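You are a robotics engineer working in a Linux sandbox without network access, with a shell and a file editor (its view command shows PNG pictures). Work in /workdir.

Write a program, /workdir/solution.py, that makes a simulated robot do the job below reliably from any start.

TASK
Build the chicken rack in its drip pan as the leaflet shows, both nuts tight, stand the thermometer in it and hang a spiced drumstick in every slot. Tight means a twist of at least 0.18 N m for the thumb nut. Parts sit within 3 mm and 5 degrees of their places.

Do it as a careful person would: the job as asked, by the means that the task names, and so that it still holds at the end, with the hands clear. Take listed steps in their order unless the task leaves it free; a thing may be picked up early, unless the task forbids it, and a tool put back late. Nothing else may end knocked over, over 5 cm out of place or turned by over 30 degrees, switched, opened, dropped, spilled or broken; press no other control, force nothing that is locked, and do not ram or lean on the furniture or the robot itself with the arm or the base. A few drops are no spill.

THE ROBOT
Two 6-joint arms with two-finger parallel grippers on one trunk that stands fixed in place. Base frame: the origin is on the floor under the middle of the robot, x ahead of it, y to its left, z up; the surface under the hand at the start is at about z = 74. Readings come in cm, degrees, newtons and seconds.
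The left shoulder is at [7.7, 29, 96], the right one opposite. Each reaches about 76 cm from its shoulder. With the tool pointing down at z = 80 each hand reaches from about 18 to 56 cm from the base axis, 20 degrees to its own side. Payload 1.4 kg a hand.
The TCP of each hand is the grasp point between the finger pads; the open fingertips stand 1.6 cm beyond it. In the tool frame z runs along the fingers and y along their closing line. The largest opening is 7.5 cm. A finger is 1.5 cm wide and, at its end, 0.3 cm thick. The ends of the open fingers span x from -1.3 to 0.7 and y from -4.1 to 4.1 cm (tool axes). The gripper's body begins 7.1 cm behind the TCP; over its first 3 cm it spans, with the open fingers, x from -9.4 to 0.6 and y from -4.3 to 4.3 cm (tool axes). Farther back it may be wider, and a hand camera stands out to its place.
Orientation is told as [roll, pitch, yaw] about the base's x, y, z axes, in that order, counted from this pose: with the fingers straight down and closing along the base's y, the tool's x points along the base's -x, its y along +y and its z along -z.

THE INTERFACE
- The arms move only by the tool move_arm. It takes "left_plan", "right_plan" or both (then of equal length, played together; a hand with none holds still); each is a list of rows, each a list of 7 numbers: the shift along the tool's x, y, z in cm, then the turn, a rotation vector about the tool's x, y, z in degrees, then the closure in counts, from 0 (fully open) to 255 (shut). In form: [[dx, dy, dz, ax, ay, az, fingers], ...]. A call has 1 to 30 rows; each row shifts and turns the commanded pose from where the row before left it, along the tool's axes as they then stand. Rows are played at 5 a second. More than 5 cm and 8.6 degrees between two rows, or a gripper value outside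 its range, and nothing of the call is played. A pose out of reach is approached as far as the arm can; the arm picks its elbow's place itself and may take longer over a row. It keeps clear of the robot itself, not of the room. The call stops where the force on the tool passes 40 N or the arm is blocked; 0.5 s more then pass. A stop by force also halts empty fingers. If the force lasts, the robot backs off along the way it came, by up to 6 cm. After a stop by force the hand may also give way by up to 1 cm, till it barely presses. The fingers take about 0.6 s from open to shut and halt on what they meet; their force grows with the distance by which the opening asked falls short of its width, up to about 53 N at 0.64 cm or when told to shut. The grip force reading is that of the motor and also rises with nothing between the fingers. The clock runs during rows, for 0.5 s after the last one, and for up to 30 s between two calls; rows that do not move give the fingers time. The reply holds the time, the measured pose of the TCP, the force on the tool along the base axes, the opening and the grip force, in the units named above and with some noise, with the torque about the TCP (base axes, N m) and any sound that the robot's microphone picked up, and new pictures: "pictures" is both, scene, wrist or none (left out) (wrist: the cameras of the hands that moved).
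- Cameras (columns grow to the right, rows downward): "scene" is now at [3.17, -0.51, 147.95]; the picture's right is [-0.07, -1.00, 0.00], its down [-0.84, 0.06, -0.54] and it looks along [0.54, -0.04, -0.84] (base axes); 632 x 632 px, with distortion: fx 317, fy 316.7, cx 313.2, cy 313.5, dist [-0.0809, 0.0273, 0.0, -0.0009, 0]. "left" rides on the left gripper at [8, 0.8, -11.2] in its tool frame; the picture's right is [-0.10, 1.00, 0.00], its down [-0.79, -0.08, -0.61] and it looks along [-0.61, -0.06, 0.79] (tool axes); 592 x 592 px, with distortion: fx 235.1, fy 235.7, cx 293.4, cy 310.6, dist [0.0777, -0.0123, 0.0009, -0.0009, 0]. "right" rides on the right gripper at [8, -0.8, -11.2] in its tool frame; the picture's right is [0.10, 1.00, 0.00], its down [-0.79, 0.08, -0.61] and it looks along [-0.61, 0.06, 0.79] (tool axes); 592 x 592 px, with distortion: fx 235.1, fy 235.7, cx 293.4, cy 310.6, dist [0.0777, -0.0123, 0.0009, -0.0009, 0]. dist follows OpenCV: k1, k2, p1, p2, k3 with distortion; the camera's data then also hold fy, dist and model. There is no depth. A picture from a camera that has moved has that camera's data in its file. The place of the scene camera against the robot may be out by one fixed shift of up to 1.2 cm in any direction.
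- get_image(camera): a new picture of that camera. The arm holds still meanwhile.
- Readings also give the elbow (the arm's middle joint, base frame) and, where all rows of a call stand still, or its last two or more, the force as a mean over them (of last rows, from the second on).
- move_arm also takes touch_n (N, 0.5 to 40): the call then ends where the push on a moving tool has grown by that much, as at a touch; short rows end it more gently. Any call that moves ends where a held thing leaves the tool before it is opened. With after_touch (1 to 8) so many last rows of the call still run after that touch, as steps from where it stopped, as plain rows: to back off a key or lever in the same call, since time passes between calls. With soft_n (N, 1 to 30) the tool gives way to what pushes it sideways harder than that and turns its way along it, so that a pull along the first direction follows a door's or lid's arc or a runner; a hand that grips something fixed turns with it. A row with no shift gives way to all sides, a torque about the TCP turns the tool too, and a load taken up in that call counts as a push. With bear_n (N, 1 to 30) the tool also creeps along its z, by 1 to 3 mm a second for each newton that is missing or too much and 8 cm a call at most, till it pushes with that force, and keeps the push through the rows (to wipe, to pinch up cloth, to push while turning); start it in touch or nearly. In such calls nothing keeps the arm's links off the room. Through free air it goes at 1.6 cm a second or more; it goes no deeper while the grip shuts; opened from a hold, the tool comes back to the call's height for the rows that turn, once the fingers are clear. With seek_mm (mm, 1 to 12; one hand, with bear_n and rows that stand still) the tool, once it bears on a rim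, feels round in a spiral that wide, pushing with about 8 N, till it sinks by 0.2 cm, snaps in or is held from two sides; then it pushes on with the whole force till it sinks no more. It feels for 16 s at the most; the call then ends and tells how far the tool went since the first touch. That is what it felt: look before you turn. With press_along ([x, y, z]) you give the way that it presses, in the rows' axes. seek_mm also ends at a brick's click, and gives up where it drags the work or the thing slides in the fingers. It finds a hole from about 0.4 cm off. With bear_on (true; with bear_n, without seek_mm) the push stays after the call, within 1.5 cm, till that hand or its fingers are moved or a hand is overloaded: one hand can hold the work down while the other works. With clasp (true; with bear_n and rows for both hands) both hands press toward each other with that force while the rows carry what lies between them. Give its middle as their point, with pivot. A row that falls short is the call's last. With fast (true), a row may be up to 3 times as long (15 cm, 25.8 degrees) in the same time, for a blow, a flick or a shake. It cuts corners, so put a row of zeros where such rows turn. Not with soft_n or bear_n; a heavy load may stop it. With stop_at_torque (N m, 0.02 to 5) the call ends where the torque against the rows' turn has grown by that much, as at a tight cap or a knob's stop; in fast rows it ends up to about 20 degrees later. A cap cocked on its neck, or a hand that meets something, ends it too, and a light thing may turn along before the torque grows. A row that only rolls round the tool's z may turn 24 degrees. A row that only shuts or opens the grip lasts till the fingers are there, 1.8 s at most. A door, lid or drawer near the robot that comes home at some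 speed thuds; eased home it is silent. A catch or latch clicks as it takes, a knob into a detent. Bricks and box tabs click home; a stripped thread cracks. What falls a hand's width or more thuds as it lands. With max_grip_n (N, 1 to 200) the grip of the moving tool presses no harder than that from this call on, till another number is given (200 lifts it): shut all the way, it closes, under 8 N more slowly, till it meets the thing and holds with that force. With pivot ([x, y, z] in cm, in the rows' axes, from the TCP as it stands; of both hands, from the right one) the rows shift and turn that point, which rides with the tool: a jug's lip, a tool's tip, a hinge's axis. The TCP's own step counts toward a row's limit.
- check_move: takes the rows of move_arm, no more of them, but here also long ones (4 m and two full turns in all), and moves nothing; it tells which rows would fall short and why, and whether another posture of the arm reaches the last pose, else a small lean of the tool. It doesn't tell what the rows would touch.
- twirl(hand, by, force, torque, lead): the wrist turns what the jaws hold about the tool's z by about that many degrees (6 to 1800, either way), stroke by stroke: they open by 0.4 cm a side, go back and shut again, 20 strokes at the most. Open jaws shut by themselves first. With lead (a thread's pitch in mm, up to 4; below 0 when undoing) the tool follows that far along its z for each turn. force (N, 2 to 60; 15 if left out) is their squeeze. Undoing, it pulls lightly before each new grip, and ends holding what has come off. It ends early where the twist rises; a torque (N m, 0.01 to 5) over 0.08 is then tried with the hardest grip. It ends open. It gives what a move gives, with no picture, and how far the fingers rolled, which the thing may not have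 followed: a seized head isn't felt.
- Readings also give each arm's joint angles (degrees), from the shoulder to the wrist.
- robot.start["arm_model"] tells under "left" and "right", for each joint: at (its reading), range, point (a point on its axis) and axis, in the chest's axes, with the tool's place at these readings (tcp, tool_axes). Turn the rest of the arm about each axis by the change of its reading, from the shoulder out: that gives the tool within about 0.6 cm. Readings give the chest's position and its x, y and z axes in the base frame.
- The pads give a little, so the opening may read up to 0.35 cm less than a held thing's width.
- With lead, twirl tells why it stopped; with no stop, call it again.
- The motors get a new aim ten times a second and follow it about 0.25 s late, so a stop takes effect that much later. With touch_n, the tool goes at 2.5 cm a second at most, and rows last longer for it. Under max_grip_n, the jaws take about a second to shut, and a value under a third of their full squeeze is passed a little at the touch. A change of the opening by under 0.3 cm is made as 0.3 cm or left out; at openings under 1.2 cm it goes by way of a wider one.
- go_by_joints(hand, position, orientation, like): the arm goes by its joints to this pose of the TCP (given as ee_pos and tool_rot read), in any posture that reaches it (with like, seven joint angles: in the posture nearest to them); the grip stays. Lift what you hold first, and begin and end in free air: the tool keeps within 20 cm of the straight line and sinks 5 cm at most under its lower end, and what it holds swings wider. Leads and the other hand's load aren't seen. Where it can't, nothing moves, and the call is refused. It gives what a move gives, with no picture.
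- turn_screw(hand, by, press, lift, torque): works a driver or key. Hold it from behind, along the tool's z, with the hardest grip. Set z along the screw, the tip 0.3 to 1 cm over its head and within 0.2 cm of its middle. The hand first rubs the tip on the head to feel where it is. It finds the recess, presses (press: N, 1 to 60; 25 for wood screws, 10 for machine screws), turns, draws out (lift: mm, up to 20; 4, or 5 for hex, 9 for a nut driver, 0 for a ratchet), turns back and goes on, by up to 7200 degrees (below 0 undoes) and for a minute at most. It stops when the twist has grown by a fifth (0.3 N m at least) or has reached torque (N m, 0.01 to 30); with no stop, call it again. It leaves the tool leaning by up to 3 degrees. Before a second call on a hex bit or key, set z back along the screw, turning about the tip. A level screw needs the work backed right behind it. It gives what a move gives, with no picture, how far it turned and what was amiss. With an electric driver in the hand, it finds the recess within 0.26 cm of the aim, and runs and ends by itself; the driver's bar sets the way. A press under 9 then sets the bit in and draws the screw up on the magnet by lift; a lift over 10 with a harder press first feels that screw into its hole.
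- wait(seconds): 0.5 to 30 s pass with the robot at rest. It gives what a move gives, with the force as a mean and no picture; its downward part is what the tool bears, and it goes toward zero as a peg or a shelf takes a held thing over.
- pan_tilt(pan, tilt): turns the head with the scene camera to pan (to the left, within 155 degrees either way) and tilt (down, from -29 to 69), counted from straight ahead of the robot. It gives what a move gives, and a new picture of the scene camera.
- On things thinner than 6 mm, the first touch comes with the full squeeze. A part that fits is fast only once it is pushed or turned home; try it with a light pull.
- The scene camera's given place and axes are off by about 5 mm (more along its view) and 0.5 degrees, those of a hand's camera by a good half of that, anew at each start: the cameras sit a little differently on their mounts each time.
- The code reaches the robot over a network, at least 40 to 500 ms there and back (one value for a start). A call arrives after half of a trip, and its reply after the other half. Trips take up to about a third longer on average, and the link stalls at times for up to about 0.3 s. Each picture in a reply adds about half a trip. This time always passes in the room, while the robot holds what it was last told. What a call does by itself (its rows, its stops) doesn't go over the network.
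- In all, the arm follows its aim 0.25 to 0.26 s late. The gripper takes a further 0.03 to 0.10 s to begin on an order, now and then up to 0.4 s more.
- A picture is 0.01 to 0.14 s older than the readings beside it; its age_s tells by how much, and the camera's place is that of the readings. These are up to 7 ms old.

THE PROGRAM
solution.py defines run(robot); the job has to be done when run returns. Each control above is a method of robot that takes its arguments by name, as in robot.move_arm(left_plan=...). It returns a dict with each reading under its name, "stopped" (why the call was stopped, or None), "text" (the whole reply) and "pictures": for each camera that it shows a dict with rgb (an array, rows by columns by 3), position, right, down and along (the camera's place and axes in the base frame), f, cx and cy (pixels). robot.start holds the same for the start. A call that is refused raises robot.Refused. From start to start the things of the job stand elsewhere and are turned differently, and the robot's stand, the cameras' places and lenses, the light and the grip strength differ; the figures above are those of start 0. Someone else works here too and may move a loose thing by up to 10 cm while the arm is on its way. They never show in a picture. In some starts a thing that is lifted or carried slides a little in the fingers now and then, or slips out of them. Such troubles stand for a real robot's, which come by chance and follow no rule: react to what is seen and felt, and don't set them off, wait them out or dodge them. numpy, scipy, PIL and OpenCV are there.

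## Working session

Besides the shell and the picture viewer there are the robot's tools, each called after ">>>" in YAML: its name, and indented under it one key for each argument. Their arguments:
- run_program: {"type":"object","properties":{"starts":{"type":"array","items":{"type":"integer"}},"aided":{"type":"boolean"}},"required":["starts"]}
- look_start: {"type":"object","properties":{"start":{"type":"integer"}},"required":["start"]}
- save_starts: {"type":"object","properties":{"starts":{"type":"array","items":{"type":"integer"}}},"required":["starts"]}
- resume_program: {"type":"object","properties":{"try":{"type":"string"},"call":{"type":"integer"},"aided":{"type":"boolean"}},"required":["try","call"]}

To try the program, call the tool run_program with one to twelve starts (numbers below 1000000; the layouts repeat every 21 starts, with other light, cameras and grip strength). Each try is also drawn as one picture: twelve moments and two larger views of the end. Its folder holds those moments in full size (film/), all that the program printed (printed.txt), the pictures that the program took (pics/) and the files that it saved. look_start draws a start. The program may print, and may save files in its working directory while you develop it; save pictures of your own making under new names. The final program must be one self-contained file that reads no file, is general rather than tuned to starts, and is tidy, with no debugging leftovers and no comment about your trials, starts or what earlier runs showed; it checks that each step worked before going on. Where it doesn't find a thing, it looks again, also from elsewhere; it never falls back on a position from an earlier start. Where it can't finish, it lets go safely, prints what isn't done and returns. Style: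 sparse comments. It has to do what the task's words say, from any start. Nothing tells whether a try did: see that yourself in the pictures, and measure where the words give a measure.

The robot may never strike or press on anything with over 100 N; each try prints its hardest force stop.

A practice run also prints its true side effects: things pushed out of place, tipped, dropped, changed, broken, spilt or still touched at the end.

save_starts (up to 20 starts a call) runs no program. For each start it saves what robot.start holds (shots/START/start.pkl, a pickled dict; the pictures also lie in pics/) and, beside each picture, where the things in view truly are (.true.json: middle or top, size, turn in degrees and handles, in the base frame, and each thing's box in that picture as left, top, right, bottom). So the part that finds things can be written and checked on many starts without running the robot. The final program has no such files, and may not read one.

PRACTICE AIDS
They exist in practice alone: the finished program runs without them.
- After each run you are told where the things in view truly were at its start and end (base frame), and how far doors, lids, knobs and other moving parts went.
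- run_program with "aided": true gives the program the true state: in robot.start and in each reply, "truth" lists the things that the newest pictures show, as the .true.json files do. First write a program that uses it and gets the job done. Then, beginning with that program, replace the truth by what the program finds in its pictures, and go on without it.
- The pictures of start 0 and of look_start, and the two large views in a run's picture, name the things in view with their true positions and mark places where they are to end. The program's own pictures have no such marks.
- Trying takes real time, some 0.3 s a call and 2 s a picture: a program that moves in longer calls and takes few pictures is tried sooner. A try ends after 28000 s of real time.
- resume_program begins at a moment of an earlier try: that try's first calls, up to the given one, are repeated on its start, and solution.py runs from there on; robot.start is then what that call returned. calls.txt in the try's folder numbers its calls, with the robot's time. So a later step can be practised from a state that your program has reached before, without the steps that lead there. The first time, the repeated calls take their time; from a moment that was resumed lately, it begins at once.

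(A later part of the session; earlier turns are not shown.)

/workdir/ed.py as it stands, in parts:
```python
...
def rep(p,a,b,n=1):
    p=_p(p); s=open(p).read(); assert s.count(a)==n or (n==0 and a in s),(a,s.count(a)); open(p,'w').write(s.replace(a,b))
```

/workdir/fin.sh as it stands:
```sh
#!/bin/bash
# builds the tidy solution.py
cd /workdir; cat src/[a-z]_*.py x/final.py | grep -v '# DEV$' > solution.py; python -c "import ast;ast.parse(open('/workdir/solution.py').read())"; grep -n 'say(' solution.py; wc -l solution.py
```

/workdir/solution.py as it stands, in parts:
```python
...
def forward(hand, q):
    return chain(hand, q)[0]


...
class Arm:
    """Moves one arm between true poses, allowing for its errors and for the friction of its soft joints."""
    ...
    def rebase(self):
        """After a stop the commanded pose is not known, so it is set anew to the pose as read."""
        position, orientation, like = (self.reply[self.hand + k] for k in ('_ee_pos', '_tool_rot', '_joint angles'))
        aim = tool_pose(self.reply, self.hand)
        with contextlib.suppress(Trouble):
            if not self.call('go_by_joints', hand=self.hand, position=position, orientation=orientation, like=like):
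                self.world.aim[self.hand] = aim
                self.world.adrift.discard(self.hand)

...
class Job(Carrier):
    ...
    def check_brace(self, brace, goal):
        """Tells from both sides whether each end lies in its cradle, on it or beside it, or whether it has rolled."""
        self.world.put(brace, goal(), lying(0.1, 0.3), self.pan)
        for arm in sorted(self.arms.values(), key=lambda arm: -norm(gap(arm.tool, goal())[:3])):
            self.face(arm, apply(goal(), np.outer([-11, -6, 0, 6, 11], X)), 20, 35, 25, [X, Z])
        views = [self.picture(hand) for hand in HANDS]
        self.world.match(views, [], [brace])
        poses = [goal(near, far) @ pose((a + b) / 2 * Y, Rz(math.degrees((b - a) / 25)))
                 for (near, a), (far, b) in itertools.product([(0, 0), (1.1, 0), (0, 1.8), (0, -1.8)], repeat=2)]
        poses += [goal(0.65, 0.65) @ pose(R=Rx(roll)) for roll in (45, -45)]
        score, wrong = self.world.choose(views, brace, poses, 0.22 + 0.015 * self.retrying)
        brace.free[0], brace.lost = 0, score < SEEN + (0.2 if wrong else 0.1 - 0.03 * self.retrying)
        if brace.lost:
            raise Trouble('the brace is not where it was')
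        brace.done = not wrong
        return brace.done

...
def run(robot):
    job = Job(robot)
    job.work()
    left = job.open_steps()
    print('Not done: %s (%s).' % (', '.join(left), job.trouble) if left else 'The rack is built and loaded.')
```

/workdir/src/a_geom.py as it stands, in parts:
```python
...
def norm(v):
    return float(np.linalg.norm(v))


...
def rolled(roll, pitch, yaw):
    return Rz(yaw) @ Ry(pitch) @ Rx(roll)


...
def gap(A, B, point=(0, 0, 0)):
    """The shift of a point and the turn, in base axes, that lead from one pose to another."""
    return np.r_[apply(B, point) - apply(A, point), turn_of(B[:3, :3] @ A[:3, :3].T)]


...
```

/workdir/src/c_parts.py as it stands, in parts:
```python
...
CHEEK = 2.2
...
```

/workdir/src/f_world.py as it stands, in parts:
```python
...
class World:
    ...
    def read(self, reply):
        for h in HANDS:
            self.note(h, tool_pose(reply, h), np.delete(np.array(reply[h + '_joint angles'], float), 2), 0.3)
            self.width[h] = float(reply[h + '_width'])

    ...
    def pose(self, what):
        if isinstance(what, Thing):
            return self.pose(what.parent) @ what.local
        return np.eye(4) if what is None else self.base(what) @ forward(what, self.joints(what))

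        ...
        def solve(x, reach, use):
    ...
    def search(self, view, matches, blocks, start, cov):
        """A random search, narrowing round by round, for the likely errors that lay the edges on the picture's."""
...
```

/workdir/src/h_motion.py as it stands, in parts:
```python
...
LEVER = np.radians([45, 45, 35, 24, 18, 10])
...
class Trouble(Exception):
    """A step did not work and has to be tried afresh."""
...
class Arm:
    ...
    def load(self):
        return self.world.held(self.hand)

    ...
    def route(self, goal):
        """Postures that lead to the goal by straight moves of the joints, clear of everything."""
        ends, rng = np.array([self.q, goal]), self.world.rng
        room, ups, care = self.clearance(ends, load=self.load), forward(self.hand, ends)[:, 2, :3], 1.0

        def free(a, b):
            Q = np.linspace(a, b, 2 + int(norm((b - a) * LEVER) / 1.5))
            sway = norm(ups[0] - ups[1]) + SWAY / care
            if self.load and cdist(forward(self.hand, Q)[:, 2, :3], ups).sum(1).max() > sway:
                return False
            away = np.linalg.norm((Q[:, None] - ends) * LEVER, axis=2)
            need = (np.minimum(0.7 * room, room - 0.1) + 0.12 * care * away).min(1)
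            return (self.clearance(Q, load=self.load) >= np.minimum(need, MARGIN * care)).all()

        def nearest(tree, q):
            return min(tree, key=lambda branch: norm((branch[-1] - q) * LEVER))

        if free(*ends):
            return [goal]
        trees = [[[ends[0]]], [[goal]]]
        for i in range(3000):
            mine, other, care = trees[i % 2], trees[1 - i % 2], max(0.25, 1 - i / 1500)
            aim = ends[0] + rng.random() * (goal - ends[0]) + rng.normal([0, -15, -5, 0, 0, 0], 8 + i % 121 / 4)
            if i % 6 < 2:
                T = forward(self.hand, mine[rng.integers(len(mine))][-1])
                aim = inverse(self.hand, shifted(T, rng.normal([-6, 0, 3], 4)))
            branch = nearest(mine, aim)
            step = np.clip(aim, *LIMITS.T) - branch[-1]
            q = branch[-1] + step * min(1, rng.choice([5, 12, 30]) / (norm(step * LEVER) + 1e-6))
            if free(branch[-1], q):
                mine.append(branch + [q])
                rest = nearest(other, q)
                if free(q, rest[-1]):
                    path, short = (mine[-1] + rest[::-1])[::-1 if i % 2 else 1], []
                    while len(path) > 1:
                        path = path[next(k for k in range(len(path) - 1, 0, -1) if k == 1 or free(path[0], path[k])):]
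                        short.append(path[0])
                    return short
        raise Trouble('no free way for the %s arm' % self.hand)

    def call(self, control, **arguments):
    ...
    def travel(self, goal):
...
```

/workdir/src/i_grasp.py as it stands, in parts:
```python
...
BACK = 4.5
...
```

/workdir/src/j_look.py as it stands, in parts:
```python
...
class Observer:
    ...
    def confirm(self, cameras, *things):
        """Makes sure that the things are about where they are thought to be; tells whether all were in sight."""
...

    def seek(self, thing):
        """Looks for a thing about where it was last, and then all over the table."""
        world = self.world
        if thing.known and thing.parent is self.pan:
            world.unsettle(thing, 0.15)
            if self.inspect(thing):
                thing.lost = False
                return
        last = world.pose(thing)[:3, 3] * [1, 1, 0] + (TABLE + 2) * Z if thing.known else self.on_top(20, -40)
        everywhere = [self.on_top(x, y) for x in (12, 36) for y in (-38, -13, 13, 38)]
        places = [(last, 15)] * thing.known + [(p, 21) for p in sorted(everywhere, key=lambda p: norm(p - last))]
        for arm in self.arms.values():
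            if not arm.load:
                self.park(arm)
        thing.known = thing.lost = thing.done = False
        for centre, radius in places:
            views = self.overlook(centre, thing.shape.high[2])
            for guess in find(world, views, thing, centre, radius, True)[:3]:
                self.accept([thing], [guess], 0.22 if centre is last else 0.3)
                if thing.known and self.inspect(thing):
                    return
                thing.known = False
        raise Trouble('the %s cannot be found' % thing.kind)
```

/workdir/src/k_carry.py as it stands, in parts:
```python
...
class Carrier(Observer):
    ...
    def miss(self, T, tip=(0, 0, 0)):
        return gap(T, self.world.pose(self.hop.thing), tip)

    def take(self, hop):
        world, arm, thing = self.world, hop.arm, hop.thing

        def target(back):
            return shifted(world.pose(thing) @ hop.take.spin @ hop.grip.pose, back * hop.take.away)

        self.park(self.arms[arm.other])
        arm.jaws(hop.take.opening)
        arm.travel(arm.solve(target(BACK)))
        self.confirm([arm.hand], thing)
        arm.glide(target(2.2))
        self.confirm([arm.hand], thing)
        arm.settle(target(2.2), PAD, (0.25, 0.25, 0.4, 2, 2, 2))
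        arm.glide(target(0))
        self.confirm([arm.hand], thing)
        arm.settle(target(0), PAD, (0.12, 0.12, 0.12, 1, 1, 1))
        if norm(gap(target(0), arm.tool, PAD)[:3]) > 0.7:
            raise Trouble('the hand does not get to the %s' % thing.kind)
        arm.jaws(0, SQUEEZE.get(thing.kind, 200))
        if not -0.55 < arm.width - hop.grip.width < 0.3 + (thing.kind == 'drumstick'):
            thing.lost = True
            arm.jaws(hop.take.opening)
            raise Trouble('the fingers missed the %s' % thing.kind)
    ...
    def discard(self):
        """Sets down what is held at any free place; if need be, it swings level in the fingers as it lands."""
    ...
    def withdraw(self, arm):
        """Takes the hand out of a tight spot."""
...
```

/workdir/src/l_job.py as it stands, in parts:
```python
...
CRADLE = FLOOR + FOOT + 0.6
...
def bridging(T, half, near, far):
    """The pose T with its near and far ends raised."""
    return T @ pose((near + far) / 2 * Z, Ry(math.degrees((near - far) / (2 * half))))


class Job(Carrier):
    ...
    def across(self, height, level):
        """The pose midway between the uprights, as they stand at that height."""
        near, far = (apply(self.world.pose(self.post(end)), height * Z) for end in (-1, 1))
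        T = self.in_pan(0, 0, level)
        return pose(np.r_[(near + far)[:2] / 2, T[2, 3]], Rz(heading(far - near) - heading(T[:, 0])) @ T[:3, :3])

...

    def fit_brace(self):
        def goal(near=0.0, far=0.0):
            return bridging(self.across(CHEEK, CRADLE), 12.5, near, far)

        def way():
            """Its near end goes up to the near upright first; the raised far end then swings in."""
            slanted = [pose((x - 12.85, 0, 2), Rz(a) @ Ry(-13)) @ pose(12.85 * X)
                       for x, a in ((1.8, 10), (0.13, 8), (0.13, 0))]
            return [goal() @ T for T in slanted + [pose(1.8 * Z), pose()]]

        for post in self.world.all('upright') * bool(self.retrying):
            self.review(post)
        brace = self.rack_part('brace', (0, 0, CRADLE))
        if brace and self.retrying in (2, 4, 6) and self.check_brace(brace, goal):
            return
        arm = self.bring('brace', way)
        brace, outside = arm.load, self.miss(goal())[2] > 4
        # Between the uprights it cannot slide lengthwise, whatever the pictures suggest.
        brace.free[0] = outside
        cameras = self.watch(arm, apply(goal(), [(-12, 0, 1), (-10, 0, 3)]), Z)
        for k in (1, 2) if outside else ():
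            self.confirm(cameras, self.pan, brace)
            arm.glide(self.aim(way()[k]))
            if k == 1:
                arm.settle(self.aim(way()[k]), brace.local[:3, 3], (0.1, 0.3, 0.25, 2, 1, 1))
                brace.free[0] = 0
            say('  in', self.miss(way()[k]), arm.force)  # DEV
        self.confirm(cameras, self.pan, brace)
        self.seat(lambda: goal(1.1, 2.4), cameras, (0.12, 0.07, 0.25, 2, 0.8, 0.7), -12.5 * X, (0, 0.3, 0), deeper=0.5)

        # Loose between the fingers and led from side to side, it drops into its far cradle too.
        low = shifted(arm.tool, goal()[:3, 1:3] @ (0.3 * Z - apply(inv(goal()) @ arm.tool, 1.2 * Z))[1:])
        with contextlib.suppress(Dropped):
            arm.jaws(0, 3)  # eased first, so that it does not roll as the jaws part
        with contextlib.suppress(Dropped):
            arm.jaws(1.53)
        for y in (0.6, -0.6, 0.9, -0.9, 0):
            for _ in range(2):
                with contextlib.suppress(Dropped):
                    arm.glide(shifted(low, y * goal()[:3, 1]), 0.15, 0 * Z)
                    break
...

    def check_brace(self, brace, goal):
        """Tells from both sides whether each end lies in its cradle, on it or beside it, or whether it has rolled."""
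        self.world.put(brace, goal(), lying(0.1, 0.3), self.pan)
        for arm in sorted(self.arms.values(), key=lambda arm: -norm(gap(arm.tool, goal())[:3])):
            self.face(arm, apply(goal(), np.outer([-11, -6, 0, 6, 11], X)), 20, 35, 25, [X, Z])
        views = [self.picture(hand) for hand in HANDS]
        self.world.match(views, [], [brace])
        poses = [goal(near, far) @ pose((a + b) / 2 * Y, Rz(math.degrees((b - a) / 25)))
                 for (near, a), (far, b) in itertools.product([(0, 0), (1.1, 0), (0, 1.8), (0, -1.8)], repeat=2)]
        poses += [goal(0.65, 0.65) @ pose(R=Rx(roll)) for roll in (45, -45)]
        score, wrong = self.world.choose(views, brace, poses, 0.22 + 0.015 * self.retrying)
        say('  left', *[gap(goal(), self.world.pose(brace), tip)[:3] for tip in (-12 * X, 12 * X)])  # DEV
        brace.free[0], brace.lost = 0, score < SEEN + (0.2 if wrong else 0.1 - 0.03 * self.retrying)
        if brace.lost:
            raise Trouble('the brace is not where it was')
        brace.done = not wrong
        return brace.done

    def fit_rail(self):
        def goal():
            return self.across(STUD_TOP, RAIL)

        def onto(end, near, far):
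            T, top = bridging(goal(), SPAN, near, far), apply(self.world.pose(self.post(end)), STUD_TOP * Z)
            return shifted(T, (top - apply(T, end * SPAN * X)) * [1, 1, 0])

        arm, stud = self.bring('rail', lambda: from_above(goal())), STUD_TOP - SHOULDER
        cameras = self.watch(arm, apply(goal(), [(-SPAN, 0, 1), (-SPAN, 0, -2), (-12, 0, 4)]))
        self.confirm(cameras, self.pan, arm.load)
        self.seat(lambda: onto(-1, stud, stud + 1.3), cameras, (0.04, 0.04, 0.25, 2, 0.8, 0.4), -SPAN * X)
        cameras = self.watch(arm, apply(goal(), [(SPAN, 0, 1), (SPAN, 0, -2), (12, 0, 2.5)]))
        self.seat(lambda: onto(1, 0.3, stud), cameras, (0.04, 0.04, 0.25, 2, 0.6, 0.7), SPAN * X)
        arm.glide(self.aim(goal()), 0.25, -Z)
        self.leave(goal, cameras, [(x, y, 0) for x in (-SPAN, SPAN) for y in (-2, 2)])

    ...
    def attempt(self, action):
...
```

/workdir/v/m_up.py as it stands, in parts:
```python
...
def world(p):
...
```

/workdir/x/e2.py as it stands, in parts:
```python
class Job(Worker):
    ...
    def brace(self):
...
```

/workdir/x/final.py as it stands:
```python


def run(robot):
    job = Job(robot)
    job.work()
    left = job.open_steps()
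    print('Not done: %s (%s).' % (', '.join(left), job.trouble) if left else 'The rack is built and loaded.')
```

View /workdir/v/a.png

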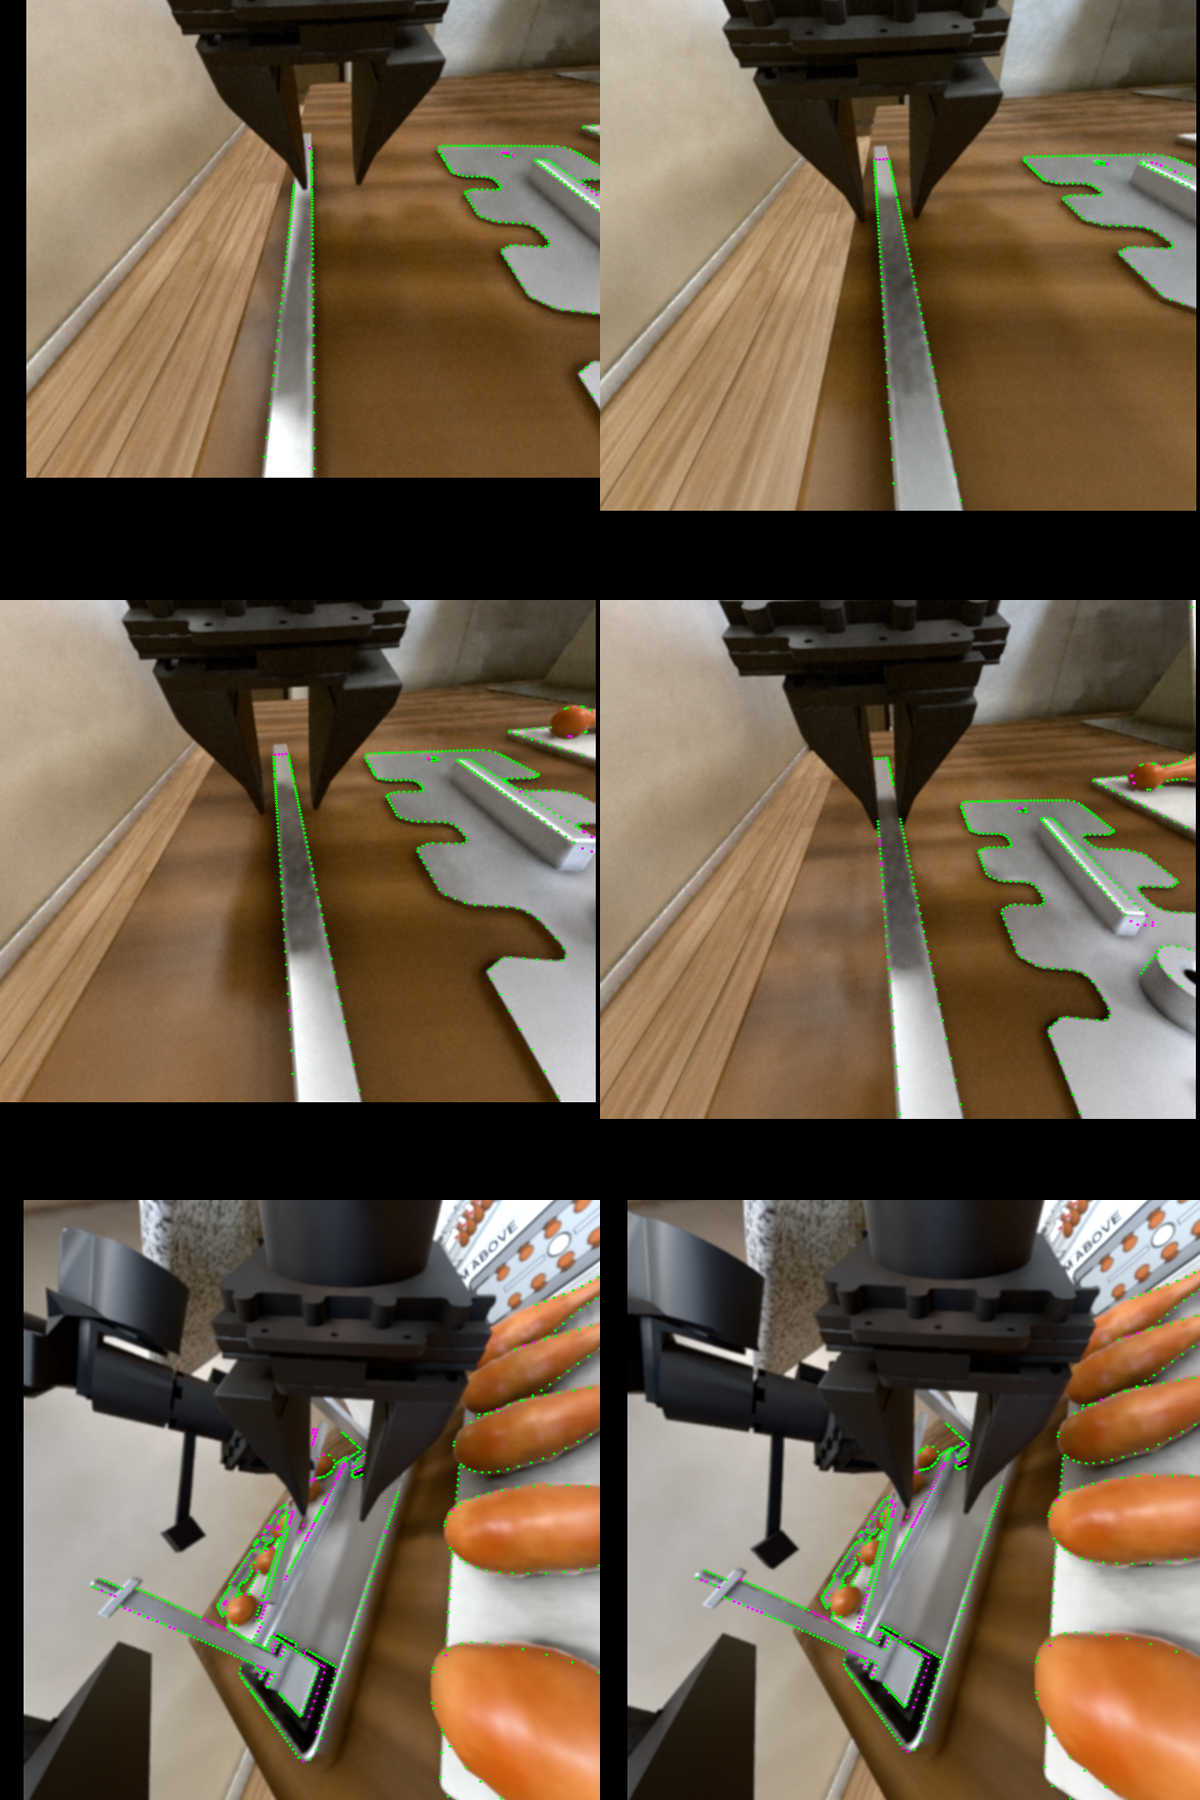

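```bash
cd /workdir && cat > /tmp/j.py <<'E'
import re,glob,numpy as np,collections
ins=[];jumps=collections.defaultdict(list)
for f in sorted(glob.glob('runs/03[5679]_start*/dbg.txt')+glob.glob('runs/04[5-8]_start*/dbg.txt')):
    L=open(f).read().split('\n');k=None;kind=None;n=0;prev=None
    for l in L:
        m=re.search(r'(PLAN|DETOUR) (\w+)',l)
        if m: kind=m[2];k=0;js=[];n=0
        elif k is not None and ' see ' in l:
            m=re.search(r'\| %s ([\d.]+) ([\d.]+)/'%kind[:2],l)
            if m: js.append((float(m[1]),float(m[2])))
        elif k is not None and ('jaws' in l or 'TROUBLE' in l):
            if js: jumps[kind].append((max(j[1] for j in js),min(j[0] for j in js),f.split('/')[1],l.split()[0]))
            k=None
        if kind=='brace' and re.search(r' in +\[',l):
            n+=1
            if n%2==0: ins.append((np.array(re.search(r'\[(.*?)\]',l)[1].split(),float),f.split('/')[1]))
for k,v in jumps.items():
    a=np.array([x[0] for x in v]);print(k,len(a),np.percentile(a,[50,90,97]).round(2),[x for x in sorted(v)[::-1][:7] if x[0]>.8])
for v,f in sorted(ins,key=lambda e:-abs(e[0][1]))[:8]: print(v,f)
print(len(ins))
E
v/py /tmp/j.py; sed -n 1,80p x/dev.py
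```

```text
[ 0.05  0.96 -0.26  1.79  0.01  1.18] 048_start75
[ 0.11 -0.37  0.04 -0.45 -0.16 -0.19] 046_start174
[ 0.06 -0.3  -0.11 -0.05 -0.18 -0.02] 036_start100
[ 0.04 -0.3   0.18 -0.56 -0.45  0.08] 039_start150
[ 0.19 -0.26  0.14 -0.8  -0.43 -0.03] 036_start88
[-0.04  0.24 -0.    0.14 -0.02  0.34] 045_start150
[ 0.15 -0.24 -0.06 -0.49 -0.01  0.22] 047_start114
[ 0.14 -0.23  0.04 -0.62 -0.23  0.15] 036_start84
95

# ---- development aids
import pickle, time, traceback
np.set_printoptions(precision=2, suppress=True, linewidth=190)
KIND={'drip pan':'pan','rack upright':'upright','cross brace':'brace','slotted rail':'rail','oven thermometer':'thermometer','spiced drumstick':'drumstick','thumb nut':'nut'}
MID={'pan':1,'upright':8.2,'brace':0,'rail':1,'thermometer':0,'drumstick':0,'nut':.9}
def true_pose(t):
    k=KIND[t['name']]
    R=Rz(t['yaw'])@Rx(t['tilt']) if k in('drumstick','thermometer') else Rz(t['yaw']+90)
    return k,pose(np.array(t['centre'])-R[:,2]*MID[k],R)
class Recorder:
    def __init__(s, robot):
        s.robot=robot; s.Refused=robot.Refused; s.start=robot.start; s.log=[('start',{},s.pack(robot.start))]
    def pack(s,r):
        r=dict(r)
        if r.get('pictures'): r['pictures']={c:{**p,'rgb':BASE[0]+len(getattr(s,'log')) if 'log' in vars(s) else None} for c,p in r['pictures'].items()}
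        return r
    def __getattr__(s,name):
        def f(**kw):
            r=getattr(s.robot,name)(**kw); s.log.append((name,kw,s.pack(r))); s.last=r; return r
        return f
    def save(s): pickle.dump(s.log,open('log.pkl','wb'))
def room18(w,truth):
    for t in truth:
        k,T=true_pose(t); w.put(next(a for a in w.all(k) if not a.known),T,lying(.04,.3))
    w.put(w.one('leaflet'),pose((59.96,-11.95,74),Rz(3.03)),lying(.3,.5)); w.put(w.one('block'),pose((50,-41,74)),lying(.1,.5))
    w.put(w.all('board')[0],pose((40.5,-25.65,74),Rz(1)),lying(.3,.5)); w.put(w.all('board')[1],pose((38.4,18.4,74),Rz(-2.7)),lying(.3,.5)); w.put(w.one('table'),pose((53,-3,74)),lying(.5,.2))
LOG=open('dbg.txt','w'); REC=[]
def say(*a):
    print('%4d'%(len(REC[0].log)-1+BASE[0] if REC else 0),*a,file=LOG,flush=True)
def off(w,t,truth):
    T=w.pose(t); c=[U for k,U in map(true_pose,[a for a in truth or [] if a['name'] in KIND]) if k==t.kind and norm(U[:3,3]-T[:3,3])<5]
    if not c: return None
    m=[0,0,MID[t.kind]]; return min((apply(T,m)-apply(U,m) for U in c),key=norm)
def report(w,truth):
    for t in w.things:
        if t.kind!='drumstick' or not t.known: say('  ',t.kind,t.known and (w.pose(t)[:3,3],round(heading(w.pose(t)[:,0])),off(w,t,truth)))
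def instrument(j,r):
    REC.append(r); w=j.world; look=j.look
    def look2(cameras,*things,**k):
        pre=snapshot(j); A=[w.pose(h) for h in cameras if h!='scene']; L=[t.local for t in things]; t0=time.time(); s=look(cameras,*things,**k); t0=time.time()-t0
        say('see',''.join(c[0] for c in cameras),'inn',*['%.2f'%norm(gap(a,w.pose(h))[:3]) for a,h in zip(A,[c for c in cameras if c!='scene'])],' '.join('%s%d'%(t.kind[:2],min(9,v*10)) for t,v in s.items() if t.kind not in('drumstick','board','leaflet') and t not in things),'d'+''.join('%d'%min(9,v*10) for t,v in s.items() if t.kind=='drumstick' and t not in things),
            *['| %s %.2f moved %.2f/%.1f'%(t.kind[:2],s.get(t,-1),norm(gap(l,t.local)[:3]),norm(gap(l,t.local)[3:])) for t,l in zip(things,L)],*[off(w,t,r.last.get('truth'))-off(w,j.pan,r.last.get('truth')) for t in things if t is not j.pan and off(w,t,r.last.get('truth')) is not None and off(w,j.pan,r.last.get('truth')) is not None])
        for i,view in zip(range(-len(cameras),0),list(j.views)[-len(cameras):]):
            r.log[i][2]['world']=([(t.known,t.parent if not isinstance(t.parent,Thing) else w.things.index(t.parent),t.local) for t in w.things],w.x.copy(),view.readings,w.mount)
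        if any(s.get(t,1)<.7 or norm(gap(l,t.local)[:3])>.3 for t,l in zip(things,L)): r.log[-1][2]['pre']=pre
        return s
    j.look=look2
    plan=j.plan
    def plan2(things,way):
        t0=time.time(); hop=plan(things,way); thing=hop.thing; T=w.pose(thing)@hop.take.spin@hop.grip.pose; U=hop.way[-1]@hop.give.spin@hop.grip.pose
        say('PLAN' if hop.way is way else 'DETOUR',thing.kind,'%.0fs'%(time.time()-t0),hop.arm.hand,'w',hop.grip.width,'%.1f'%hop.take.opening,'at',T[:3,3].round(),'q',hop.arm.solve(T).round(),'to',U[:3,3].round(),'q',hop.arm.solve(U).round(),'cost %.1f %.1f %.1f'%(hop.take.cost,hop.give.cost,hop.cost)); return hop
    j.plan=plan2
    for a in j.arms.values():
        def wrap_(a=a,jaws=a.jaws,call=a.call):
            def jaws2(*x,**k): jaws(*x,**k); x[0]==0 and LOUD[0]<50 and say('jaws',x,a.width,a.reply[a.hand+'_grasp_force'])
            def call2(*x,**k):
                try: return call(*x,**k)
                except Trouble as e: x[0]!="move_arm" and say("REFUSED",e); raise
                finally:
                    extra=[l for l in a.reply['text'].split('\n') if not l.startswith(('left_','right_','time','chest','head','left joints','right joints','stops so far'))]
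                    if extra: say('TEXT',extra)
            def settle2(goal,point=(0,0,0),*x,settle=a.settle,**k):
                n=len(r.log); f=a.follow; L=[gap(goal,a.tool,point)]
                def f2(*y,**z): f(*y,**z); L.append(gap(goal,a.tool,point))
                a.follow=f2
                try: return settle(goal,point,*x,**k)
                finally:
                    del a.follow; len(L)>LOUD[0] and say("settle",*[l[:3] for l in L])
            a.jaws=jaws2; a.call=call2; a.settle=settle2
        wrap_()
    global find
    f0=find
    def find2(w,views,thing,*a,**k):
        t0=time.time(); f=f0(w,views,thing,*a,**k); g=[]
        for s,T in f:
            if all(norm(T[:3,3]-U[:3,3])>4 for _,U in g): g.append((s,T))
        say('find',thing.kind,'%.0fs'%(time.time()-t0),' '.join('%.2f(%.0f,%.0f)'%(s,T[0,3],T[1,3]) for s,T in g[:len(w.all(thing.kind))+2][-4:])); return f
    find=find2
def stare(j,arm,point,way,near,far=None,spread=12):
```

```bash
cd /workdir && sed -i 's/r.\\| %s (\[\\d.\]+) (\[\\d.\]+)\/./XX/' /tmp/j.py && python - <<'E'
s=open('/tmp/j.py').read()
import re
s=re.sub(r"m=re.search\((XX|r'\\\| %s.*?')%kind",lambda m:r"m=re.search(r'\| %s ([\d.]+) moved ([\d.]+)/'%kind",s)
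open('/tmp/j.py','w').write(s)
E
v/py /tmp/j.py | head -12 | cut -c1-420
```

```text
upright 250 [0.03 0.08 0.18] [(1.07, 0.36, '048_start161', '655')]
brace 220 [0.04 0.2  0.49] [(2.97, 0.57, '048_start107', '365'), (2.8, 0.46, '048_start75', '214'), (2.0, 0.51, '046_start142', '308'), (1.31, 0.97, '048_start75', '385')]
rail 50 [0.01 0.02 0.03] []
nut 103 [0.02 0.05 0.42] [(3.36, 0.85, '036_start99', '219'), (0.89, 0.95, '035_start75', '323'), (0.89, 0.87, '037_start111', '202')]
thermometer 73 [0.03 0.16 0.3 ] [(0.99, 0.76, '039_start156', '666')]
drumstick 604 [0.01 0.03 0.14] [(3.19, 0.26, '036_start85', '992'), (1.02, 0.99, '037_start108', '816'), (0.89, 0.98, '037_start114', '801')]
block 46 [0.02 1.23 1.38] [(1.78, 0.57, '035_start72', '665'), (1.4, 0.5, '046_start153', '838'), (1.35, 0.56, '046_start153', '813'), (1.32, 0.73, '037_start114', '705'), (1.3, 0.75, '046_start153', '1126'), (1.17, 0.34, '039_start156', '707'), (0.93, 0.6, '039_start156', '735')]
[ 0.05  0.96 -0.26  1.79  0.01  1.18] 048_start75
[ 0.11 -0.37  0.04 -0.45 -0.16 -0.19] 046_start174
[ 0.06 -0.3  -0.11 -0.05 -0.18 -0.02] 036_start100
[ 0.04 -0.3   0.18 -0.56 -0.45  0.08] 039_start150
[ 0.19 -0.26  0.14 -0.8  -0.43 -0.03] 036_start88Traceback (most recent call last):
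  File "/tmp/j.py", line 19, in <module>
    for v,f in sorted(ins,key=lambda e:-abs(e[0][1]))[:8]: print(v,f)
                                                           ~~~~~^^^^^
BrokenPipeError: [Errno 32] Broken pipe
```

```bash
cd /workdir && cp -r src old/r48 && cat > /tmp/e.py <<'E'
exec(open('/workdir/ed.py').read())
# low, short carries
rep('h','''        """Postures that lead to the goal by straight moves of the joints, clear of everything."""''',
'''        """Postures that lead to the goal by straight moves of the joints, clear of everything; short with a load."""''')
rep('h','''        if free(*ends):
            return [goal]
        trees = [[[ends[0]]], [[goal]]]
        for i in range(3000):
''','''        def shortened(path):
            if len(path) == 1:
                return path
            skip = next(k for k in range(len(path) - 1, 0, -1) if k == 1 or free(path[0], path[k]))
            return path[:1] + shortened(path[skip:])

        if free(*ends):
            return [goal]
        trees, found = [[[end]] for end in ends], []
        for i in range(3000):
            if found and (i > 150 or not self.load):
                break
''')
rep('h','''                    path, short = (mine[-1] + rest[::-1])[::-1 if i % 2 else 1], []
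                    while len(path) > 1:
                        path = path[next(k for k in range(len(path) - 1, 0, -1) if k == 1 or free(path[0], path[k])):]
                        short.append(path[0])
                    return short
        raise Trouble('no free way for the %s arm' % self.hand)
''','''                    found.append(shortened((mine[-1] + rest[::-1])[::-1 if i % 2 else 1]))
                    trees = [[[end]] for end in ends]
        if not found:
            raise Trouble('no free way for the %s arm' % self.hand)
        return min(found, key=lambda path: np.linalg.norm(np.diff(path, axis=0) * LEVER, axis=1).sum())[1:]
''')
# a thing that has been moved is looked for properly
rep('k','''        arm.travel(arm.solve(target(BACK)))
        self.confirm([arm.hand], thing)
''','''        arm.travel(arm.solve(target(BACK)))
        before = thing.local
        self.confirm([arm.hand], thing)
        if norm(gap(before, thing.local)[:3]) > 2:
            thing.lost = True
            raise Trouble('the %s has been moved' % thing.kind)
''')
# brace
rep('l','''    def fit_brace(self):
        def goal(near=0.0, far=0.0):
            return bridging(self.across(CHEEK, CRADLE), 12.5, near, far)

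        def way():
''','''    def cradled(self, near=0.0, far=0.0):
        return bridging(self.across(CHEEK, CRADLE), 12.5, near, far)

    def fit_brace(self):
        goal = self.cradled

        def way():
''')
rep('l','self.check_brace(brace, goal)','self.check_brace(brace)',2)
rep('l','''    def check_brace(self, brace, goal):
        """Tells from both sides whether each end lies in its cradle, on it or beside it, or whether it has rolled."""
''','''    def check_brace(self, brace):
        """Tells from both sides whether each end lies in its cradle, on it or beside it, or whether it has rolled."""
        goal = self.cradled
''')
rep('l','''            say('  in', self.miss(way()[k]), arm.force)  # DEV
''','''            say('  in', self.miss(way()[k]), arm.force)  # DEV
        if outside and abs(self.miss(way()[2])[1]) > 0.6:
            self.withdraw(arm)
            self.discard()
            brace.lost = True
            raise Trouble('the brace does not pass between the uprights')
''')
rep('l','''    def fit_rail(self):
''','''    def seek(self, thing):
        """A brace that was lost between the uprights most likely lies on their cradles."""
        if thing.kind == 'brace' and thing.parent is self.pan and norm(thing.local[:3, 3] - CRADLE * Z) < 6:
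            if self.attempt(functools.partial(self.check_brace, thing)):
                return
            thing.parent, thing.local = None, self.world.pose(thing)
        super().seek(thing)

    def fit_rail(self):
''')
E
python /tmp/e.py && cat ed.py | head -20; cat v/fake.py | head -80
```

```text
def _p(p):
    import glob
    return glob.glob('/workdir/src/%s_*.py'%p)[0] if len(p)==1 else p
def sub(p,a,b,new):
    p=_p(p); s=open(p).read(); i=s.index(a); j=s.index(b,i+1) if b else len(s); open(p,'w').write(s[:i]+new+s[j:])
def rep(p,a,b,n=1):
    p=_p(p); s=open(p).read(); assert s.count(a)==n or (n==0 and a in s),(a,s.count(a)); open(p,'w').write(s.replace(a,b))
# kinematic stand-in for the robot, to catch coding errors
import sys,pickle,importlib.util,numpy as np,time,glob
from scipy.spatial.transform import Rotation as Rot
import os; os.makedirs('/tmp/fake',exist_ok=True); os.chdir('/tmp/fake')
sp=importlib.util.spec_from_file_location('s','/workdir/solution.py'); S=importlib.util.module_from_spec(sp); sys.modules['s']=S; sp.loader.exec_module(S)
class Fake:
    class Refused(Exception): pass
    def __init__(s,start):
        s.start=start; s.r=dict(start); w=S.World(start); s.T=dict(w.told); s.C=dict(w.told); s.mount=w.mount; s.n=0; s.rows=0; s.k=0; s.r['time']=0
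    def move_arm(s,**kw):
        s.n+=1; stop=None
        for h in S.HANDS:
            for row in kw.get(h+'_plan',[]):
                assert max(S.norm(row[:3])/5,S.norm(row[3:6])/8.6)<=(3 if kw.get('fast') else 1); s.rows+=1
                s.C[h]=s.C[h]@S.twist(np.array(row[:6])); s.T[h]=s.C[h]; s.r[h+'_width']=7.5*(1-row[6]/255) if row[6]<255 else S.HOP.grip.width if hasattr(S,'HOP') else 2.7
            T=s.T[h]; s.r[h+'_ee_pos']=T[:3,3]; s.r[h+'_tool_rot']=Rot.from_matrix(T[:3,:3]@S.DOWN).as_euler('xyz',degrees=True); s.r[h+'_joint angles']=np.insert(S.inverse(h,T),2,0)
        for h in S.HANDS: s.r[h+'_ft_torque']=[0,0,max(0,S.JOB.turned-2150)*.01 if hasattr(S,'JOB') else 0]
        if np.random.rand()<BAD: stop='random stop'
        s.r['time']=round(s.n*.8+s.rows*.2)
        return {**s.r,'pictures':{},'stopped':stop,'text':'time'}
    def go_by_joints(s,**k): return {**s.r,'pictures':{},'stopped':None,'text':'time'}
    def pan_tilt(s,**k): return s.get_image('scene')
    def get_image(s,camera):
        p=dict(s.start['pictures'][camera])
        if camera!='scene': C=s.T[camera]@s.mount[camera]; p.update(position=C[:3,3],right=C[:3,0],down=C[:3,1],along=C[:3,2])
        return {'pictures':{camera:p}}
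if __name__=='__main__':
    BAD=float(sys.argv[2]) if len(sys.argv)>2 else 0
    f=Fake(pickle.load(open('/workdir/shots/%s/start.pkl'%sys.argv[1],'rb'))); t=time.time()
    S.World.match=S.World.see=lambda w,v,*a,**k:{t:np.array([9.,9.]) for t in w.things}
    take=S.Carrier.take; fo=S.Arm.follow; S.force_torque=lambda *a:np.zeros(6)
    def fo2(a,*x,**k): a.drag[:]=0; fo(a,*x,**k)
    S.Arm.follow=fo2
    def take2(s,hop,*a,**k): S.HOP=hop; S.JOB=s; return take(s,hop,*a,**k)
    S.Carrier.take=take2; S.Job.feel_stud=lambda *a:0
    D=pickle.load(open(sorted(glob.glob(f'/workdir/runs/026_start{sys.argv[1]}/ck*.pkl'))[0],'rb'))['things']
    S.find=lambda w,V,thing,*a,**k:[(1,w.pose(thing))] if a[2:] else [(1,d['local']) for d in D if d['kind']==thing.kind]
    S.run(f); print(f.n,f.rows,time.time()-t)
```

```bash
cd /workdir && cat > /tmp/e.py <<'E'
exec(open('/workdir/ed.py').read())
rep('l','''            if self.attempt(functools.partial(self.check_brace, thing)):
                return
            thing.parent, thing.local = None, self.world.pose(thing)
''','''            with contextlib.suppress(Trouble):
                self.check_brace(thing, fallen=True)
                return
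''')
rep('l','def check_brace(self, brace):','def check_brace(self, brace, fallen=False):')
rep('l','(0.2 if wrong else 0.1','(0.2 if wrong or fallen else 0.1')
E
python /tmp/e.py && cat > /tmp/f2.py <<'E'
import sys,numpy as np,time
sys.argv=['x']+sys.argv[1:]
src=open('/workdir/v/fake.py').read()
src=src.replace("    S.run(f);","""    tr=S.Arm.travel; H=[]
    def tr2(a,g):
        if not a.load: return tr(a,g)
        ro=a.route; got=[]
        def ro2(g): t=time.time(); p=ro(g); got.append((p,time.time()-t)); return p
        a.route=ro2; q=a.q; L=a.load
        try: tr(a,g)
        finally: del a.route
        P=np.array([q,*got[0][0]]); z=S.forward(a.hand,P)[:,2,3]
        H.append((L.kind[:2],round(z.max()-max(z[0],z[-1])),round(np.linalg.norm(np.diff(P,axis=0)*S.LEVER,axis=1).sum()),round(got[0][1],1)))
    S.Arm.travel=tr2
    S.run(f); print(H); print(np.mean([h[1:] for h in H],0));""")
src=src.replace('/workdir/solution.py',sys.argv.pop())
exec(src)
E
./fin.sh >/dev/null; cp solution.py /tmp/new.py; nproc; for s in 2 3 9; do (timeout 550 python /tmp/f2.py $s /tmp/new.py > /tmp/n$s.txt 2>&1 &); (timeout 550 python /tmp/f2.py $s /workdir/old/final48.py > /tmp/o$s.txt 2>&1 &) ; done; sleep 420; tail -n 5 /tmp/[no][239].txt
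```

```text
2
==> /tmp/n2.txt <==
The rack is built and loaded.
[('up', 1, 15, 2.2), ('up', 6, 66, 5.8), ('up', 4, 49, 2.7), ('up', 10, 99, 3.2), ('br', 2, 94, 7.2), ('ra', 3, 123, 7.5), ('nu', 9, 144, 1.8), ('nu', 4, 56, 3.4), ('nu', 0, 90, 1.0), ('th', 24, 169, 7.2), ('th', 4, 121, 2.0), ('dr', 0, 50, 0.6), ('dr', 0, 54, 0.9), ('dr', 0, 7, 0.0), ('dr', 0, 53, 0.8), ('dr', 0, 13, 0.0), ('dr', 11, 152, 0.8), ('dr', 5, 51, 0.5), ('dr', 19, 122, 1.2), ('dr', 0, 61, 1.9), ('dr', 0, 38, 0.8), ('dr', 7, 104, 0.8), ('dr', 0, 19, 0.5), ('dr', 9, 114, 1.3), ('dr', 4, 55, 0.6), ('dr', 0, 56, 0.8)]
[ 4.69230769 75.96153846  2.13461538]
1101 8121 263.532621383667

==> /tmp/n3.txt <==
  File "/tmp/f2.py", line 17, in <module>
    exec(src)
    ~~~~^^^^^
  File "<string>", line 36, in <module>
IndexError: list index out of range

==> /tmp/n9.txt <==
The rack is built and loaded.
[('up', 10, 55, 4.4), ('up', 6, 51, 4.1), ('br', 4, 47, 3.6), ('ra', 4, 55, 5.0), ('nu', 1, 58, 3.0), ('nu', 1, 56, 3.9), ('bl', 0, 55, 0.0), ('th', 4, 42, 3.8), ('th', 0, 78, 4.7), ('bl', 0, 56, 0.0), ('bl', 0, 0, 0.0), ('dr', 3, 55, 3.3), ('dr', 0, 58, 2.7), ('dr', 0, 76, 4.0), ('dr', 0, 28, 0.0), ('dr', 1, 46, 2.3), ('dr', 0, 40, 0.0), ('dr', 0, 60, 0.0), ('dr', 0, 41, 2.1), ('dr', 1, 68, 1.8), ('dr', 0, 56, 2.5), ('dr', 0, 25, 0.0), ('dr', 0, 64, 2.0), ('dr', 0, 37, 2.0)]
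[ 1.45833333 50.29166667  2.3       ]
730 5988 179.4924087524414

==> /tmp/o2.txt <==
The rack is built and loaded.
[('up', 1, 21, 0.1), ('up', 27, 109, 4.6), ('up', 6, 53, 0.3), ('up', 9, 103, 0.9), ('br', 4, 95, 5.7), ('ra', 4, 122, 8.0), ('nu', 11, 130, 1.2), ('nu', 2, 38, 1.2), ('nu', 0, 93, 1.2), ('th', 66, 278, 12.1), ('th', 2, 118, 1.0), ('dr', 0, 40, 1.0), ('dr', 1, 43, 0.2), ('dr', 0, 7, 0.0), ('dr', 0, 49, 0.7), ('dr', 0, 10, 0.0), ('dr', 2, 107, 3.2), ('dr', 3, 34, 0.2), ('dr', 17, 112, 0.5), ('dr', 7, 132, 1.3), ('dr', 0, 52, 0.0), ('dr', 6, 83, 0.6), ('dr', 3, 21, 0.1), ('dr', 8, 125, 1.1), ('dr', 1, 54, 0.2), ('dr', 0, 43, 0.2)]
[ 6.92307692 79.69230769  1.75384615]
1111 8178 264.9952654838562

==> /tmp/o3.txt <==
  File "/tmp/f2.py", line 17, in <module>
    exec(src)
    ~~~~^^^^^
  File "<string>", line 36, in <module>
IndexError: list index out of range

==> /tmp/o9.txt <==
The rack is built and loaded.
[('up', 13, 60, 0.2), ('up', 7, 66, 0.2), ('br', 7, 50, 0.2), ('ra', 2, 58, 0.2), ('nu', 4, 60, 0.2), ('nu', 4, 59, 0.2), ('bl', 4, 43, 0.1), ('th', 17, 67, 0.2), ('th', 3, 89, 0.2), ('bl', 7, 43, 0.1), ('bl', 0, 0, 0.0), ('dr', 3, 55, 0.2), ('dr', 0, 63, 0.1), ('dr', 0, 77, 0.7), ('dr', 0, 38, 0.0), ('dr', 1, 53, 0.2), ('dr', 0, 27, 0.0), ('dr', 0, 49, 0.1), ('dr', 0, 42, 0.1), ('dr', 0, 73, 0.2), ('dr', 6, 63, 0.2), ('dr', 0, 15, 0.0), ('dr', 12, 77, 0.3), ('dr', 0, 60, 0.2)]
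[ 3.75       53.625       0.17083333]
735 6075 137.12568473815918
```

```bash
cd /workdir && ./fin.sh && awk 'length>120' solution.py | head; grep -n "say(\|DEV\|truth\|open(\|pickle" solution.py | head; python -m pyflakes solution.py 2>&1 | head; sed -n 1,30p solution.py; grep -n "#" solution.py | grep -v "# -----" | head -40; cp solution.py old/final49.py; cp -r src old/r49
```

```text
2834 solution.py
python3.13: No module named pyflakes
"""Builds the chicken rack in its drip pan, stands the thermometer in it and hangs the drumsticks.

Models of the parts are fitted to the edges in the pictures. One filter tracks their poses together with the errors
of the arms and cameras, and grips and ways are planned in that model. Each step is checked; one that did not work
is tried afresh, after a search for whatever has fallen or been moved.
"""
import collections
import contextlib
import copy
import functools
import itertools
import math

import cv2
import numpy as np
from scipy.linalg import block_diag
from scipy.spatial import ConvexHull
from scipy.spatial.distance import cdist

TABLE = 74.0
HANDS = ('left', 'right')
SIDE = {'left': 1, 'right': -1}
X, Y, Z = np.eye(3)
DOWN = np.diag([-1.0, 1.0, -1.0])


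# ---------------------------------------------------------------- geometry (cm, degrees)

def norm(v):
    return float(np.linalg.norm(v))
1095:        # First the errors that shift the whole picture, then those of single things.
1146:# For each kind: its colour, the turn after which it looks the same, and the ways in which it can lie.
1335:# By how many degrees each joint trails its aim: friction, its growth with the load, sag, a bias and two ripples.
1341:STRETCHED = 46  # with a straighter elbow the arm follows its aim unsteadily
2255:OVERRUN = 0.1  # a pushed knob ends this far ahead of the fingertips
2324:            hemmed_in = not thing.free.all()  # the run-up of a fine correction would push an upright over
2347:                if deeper:  # a long thing that has not gone in tips in the fingers instead
2441:        # Between the uprights it cannot slide lengthwise, whatever the pictures suggest.
2458:        # Loose between the fingers and led from side to side, it drops into its far cradle too.
2461:            arm.jaws(0, 3)  # eased first, so that it does not roll as the jaws part
2745:        # One that hangs is not given up because the pushes keep failing.
```

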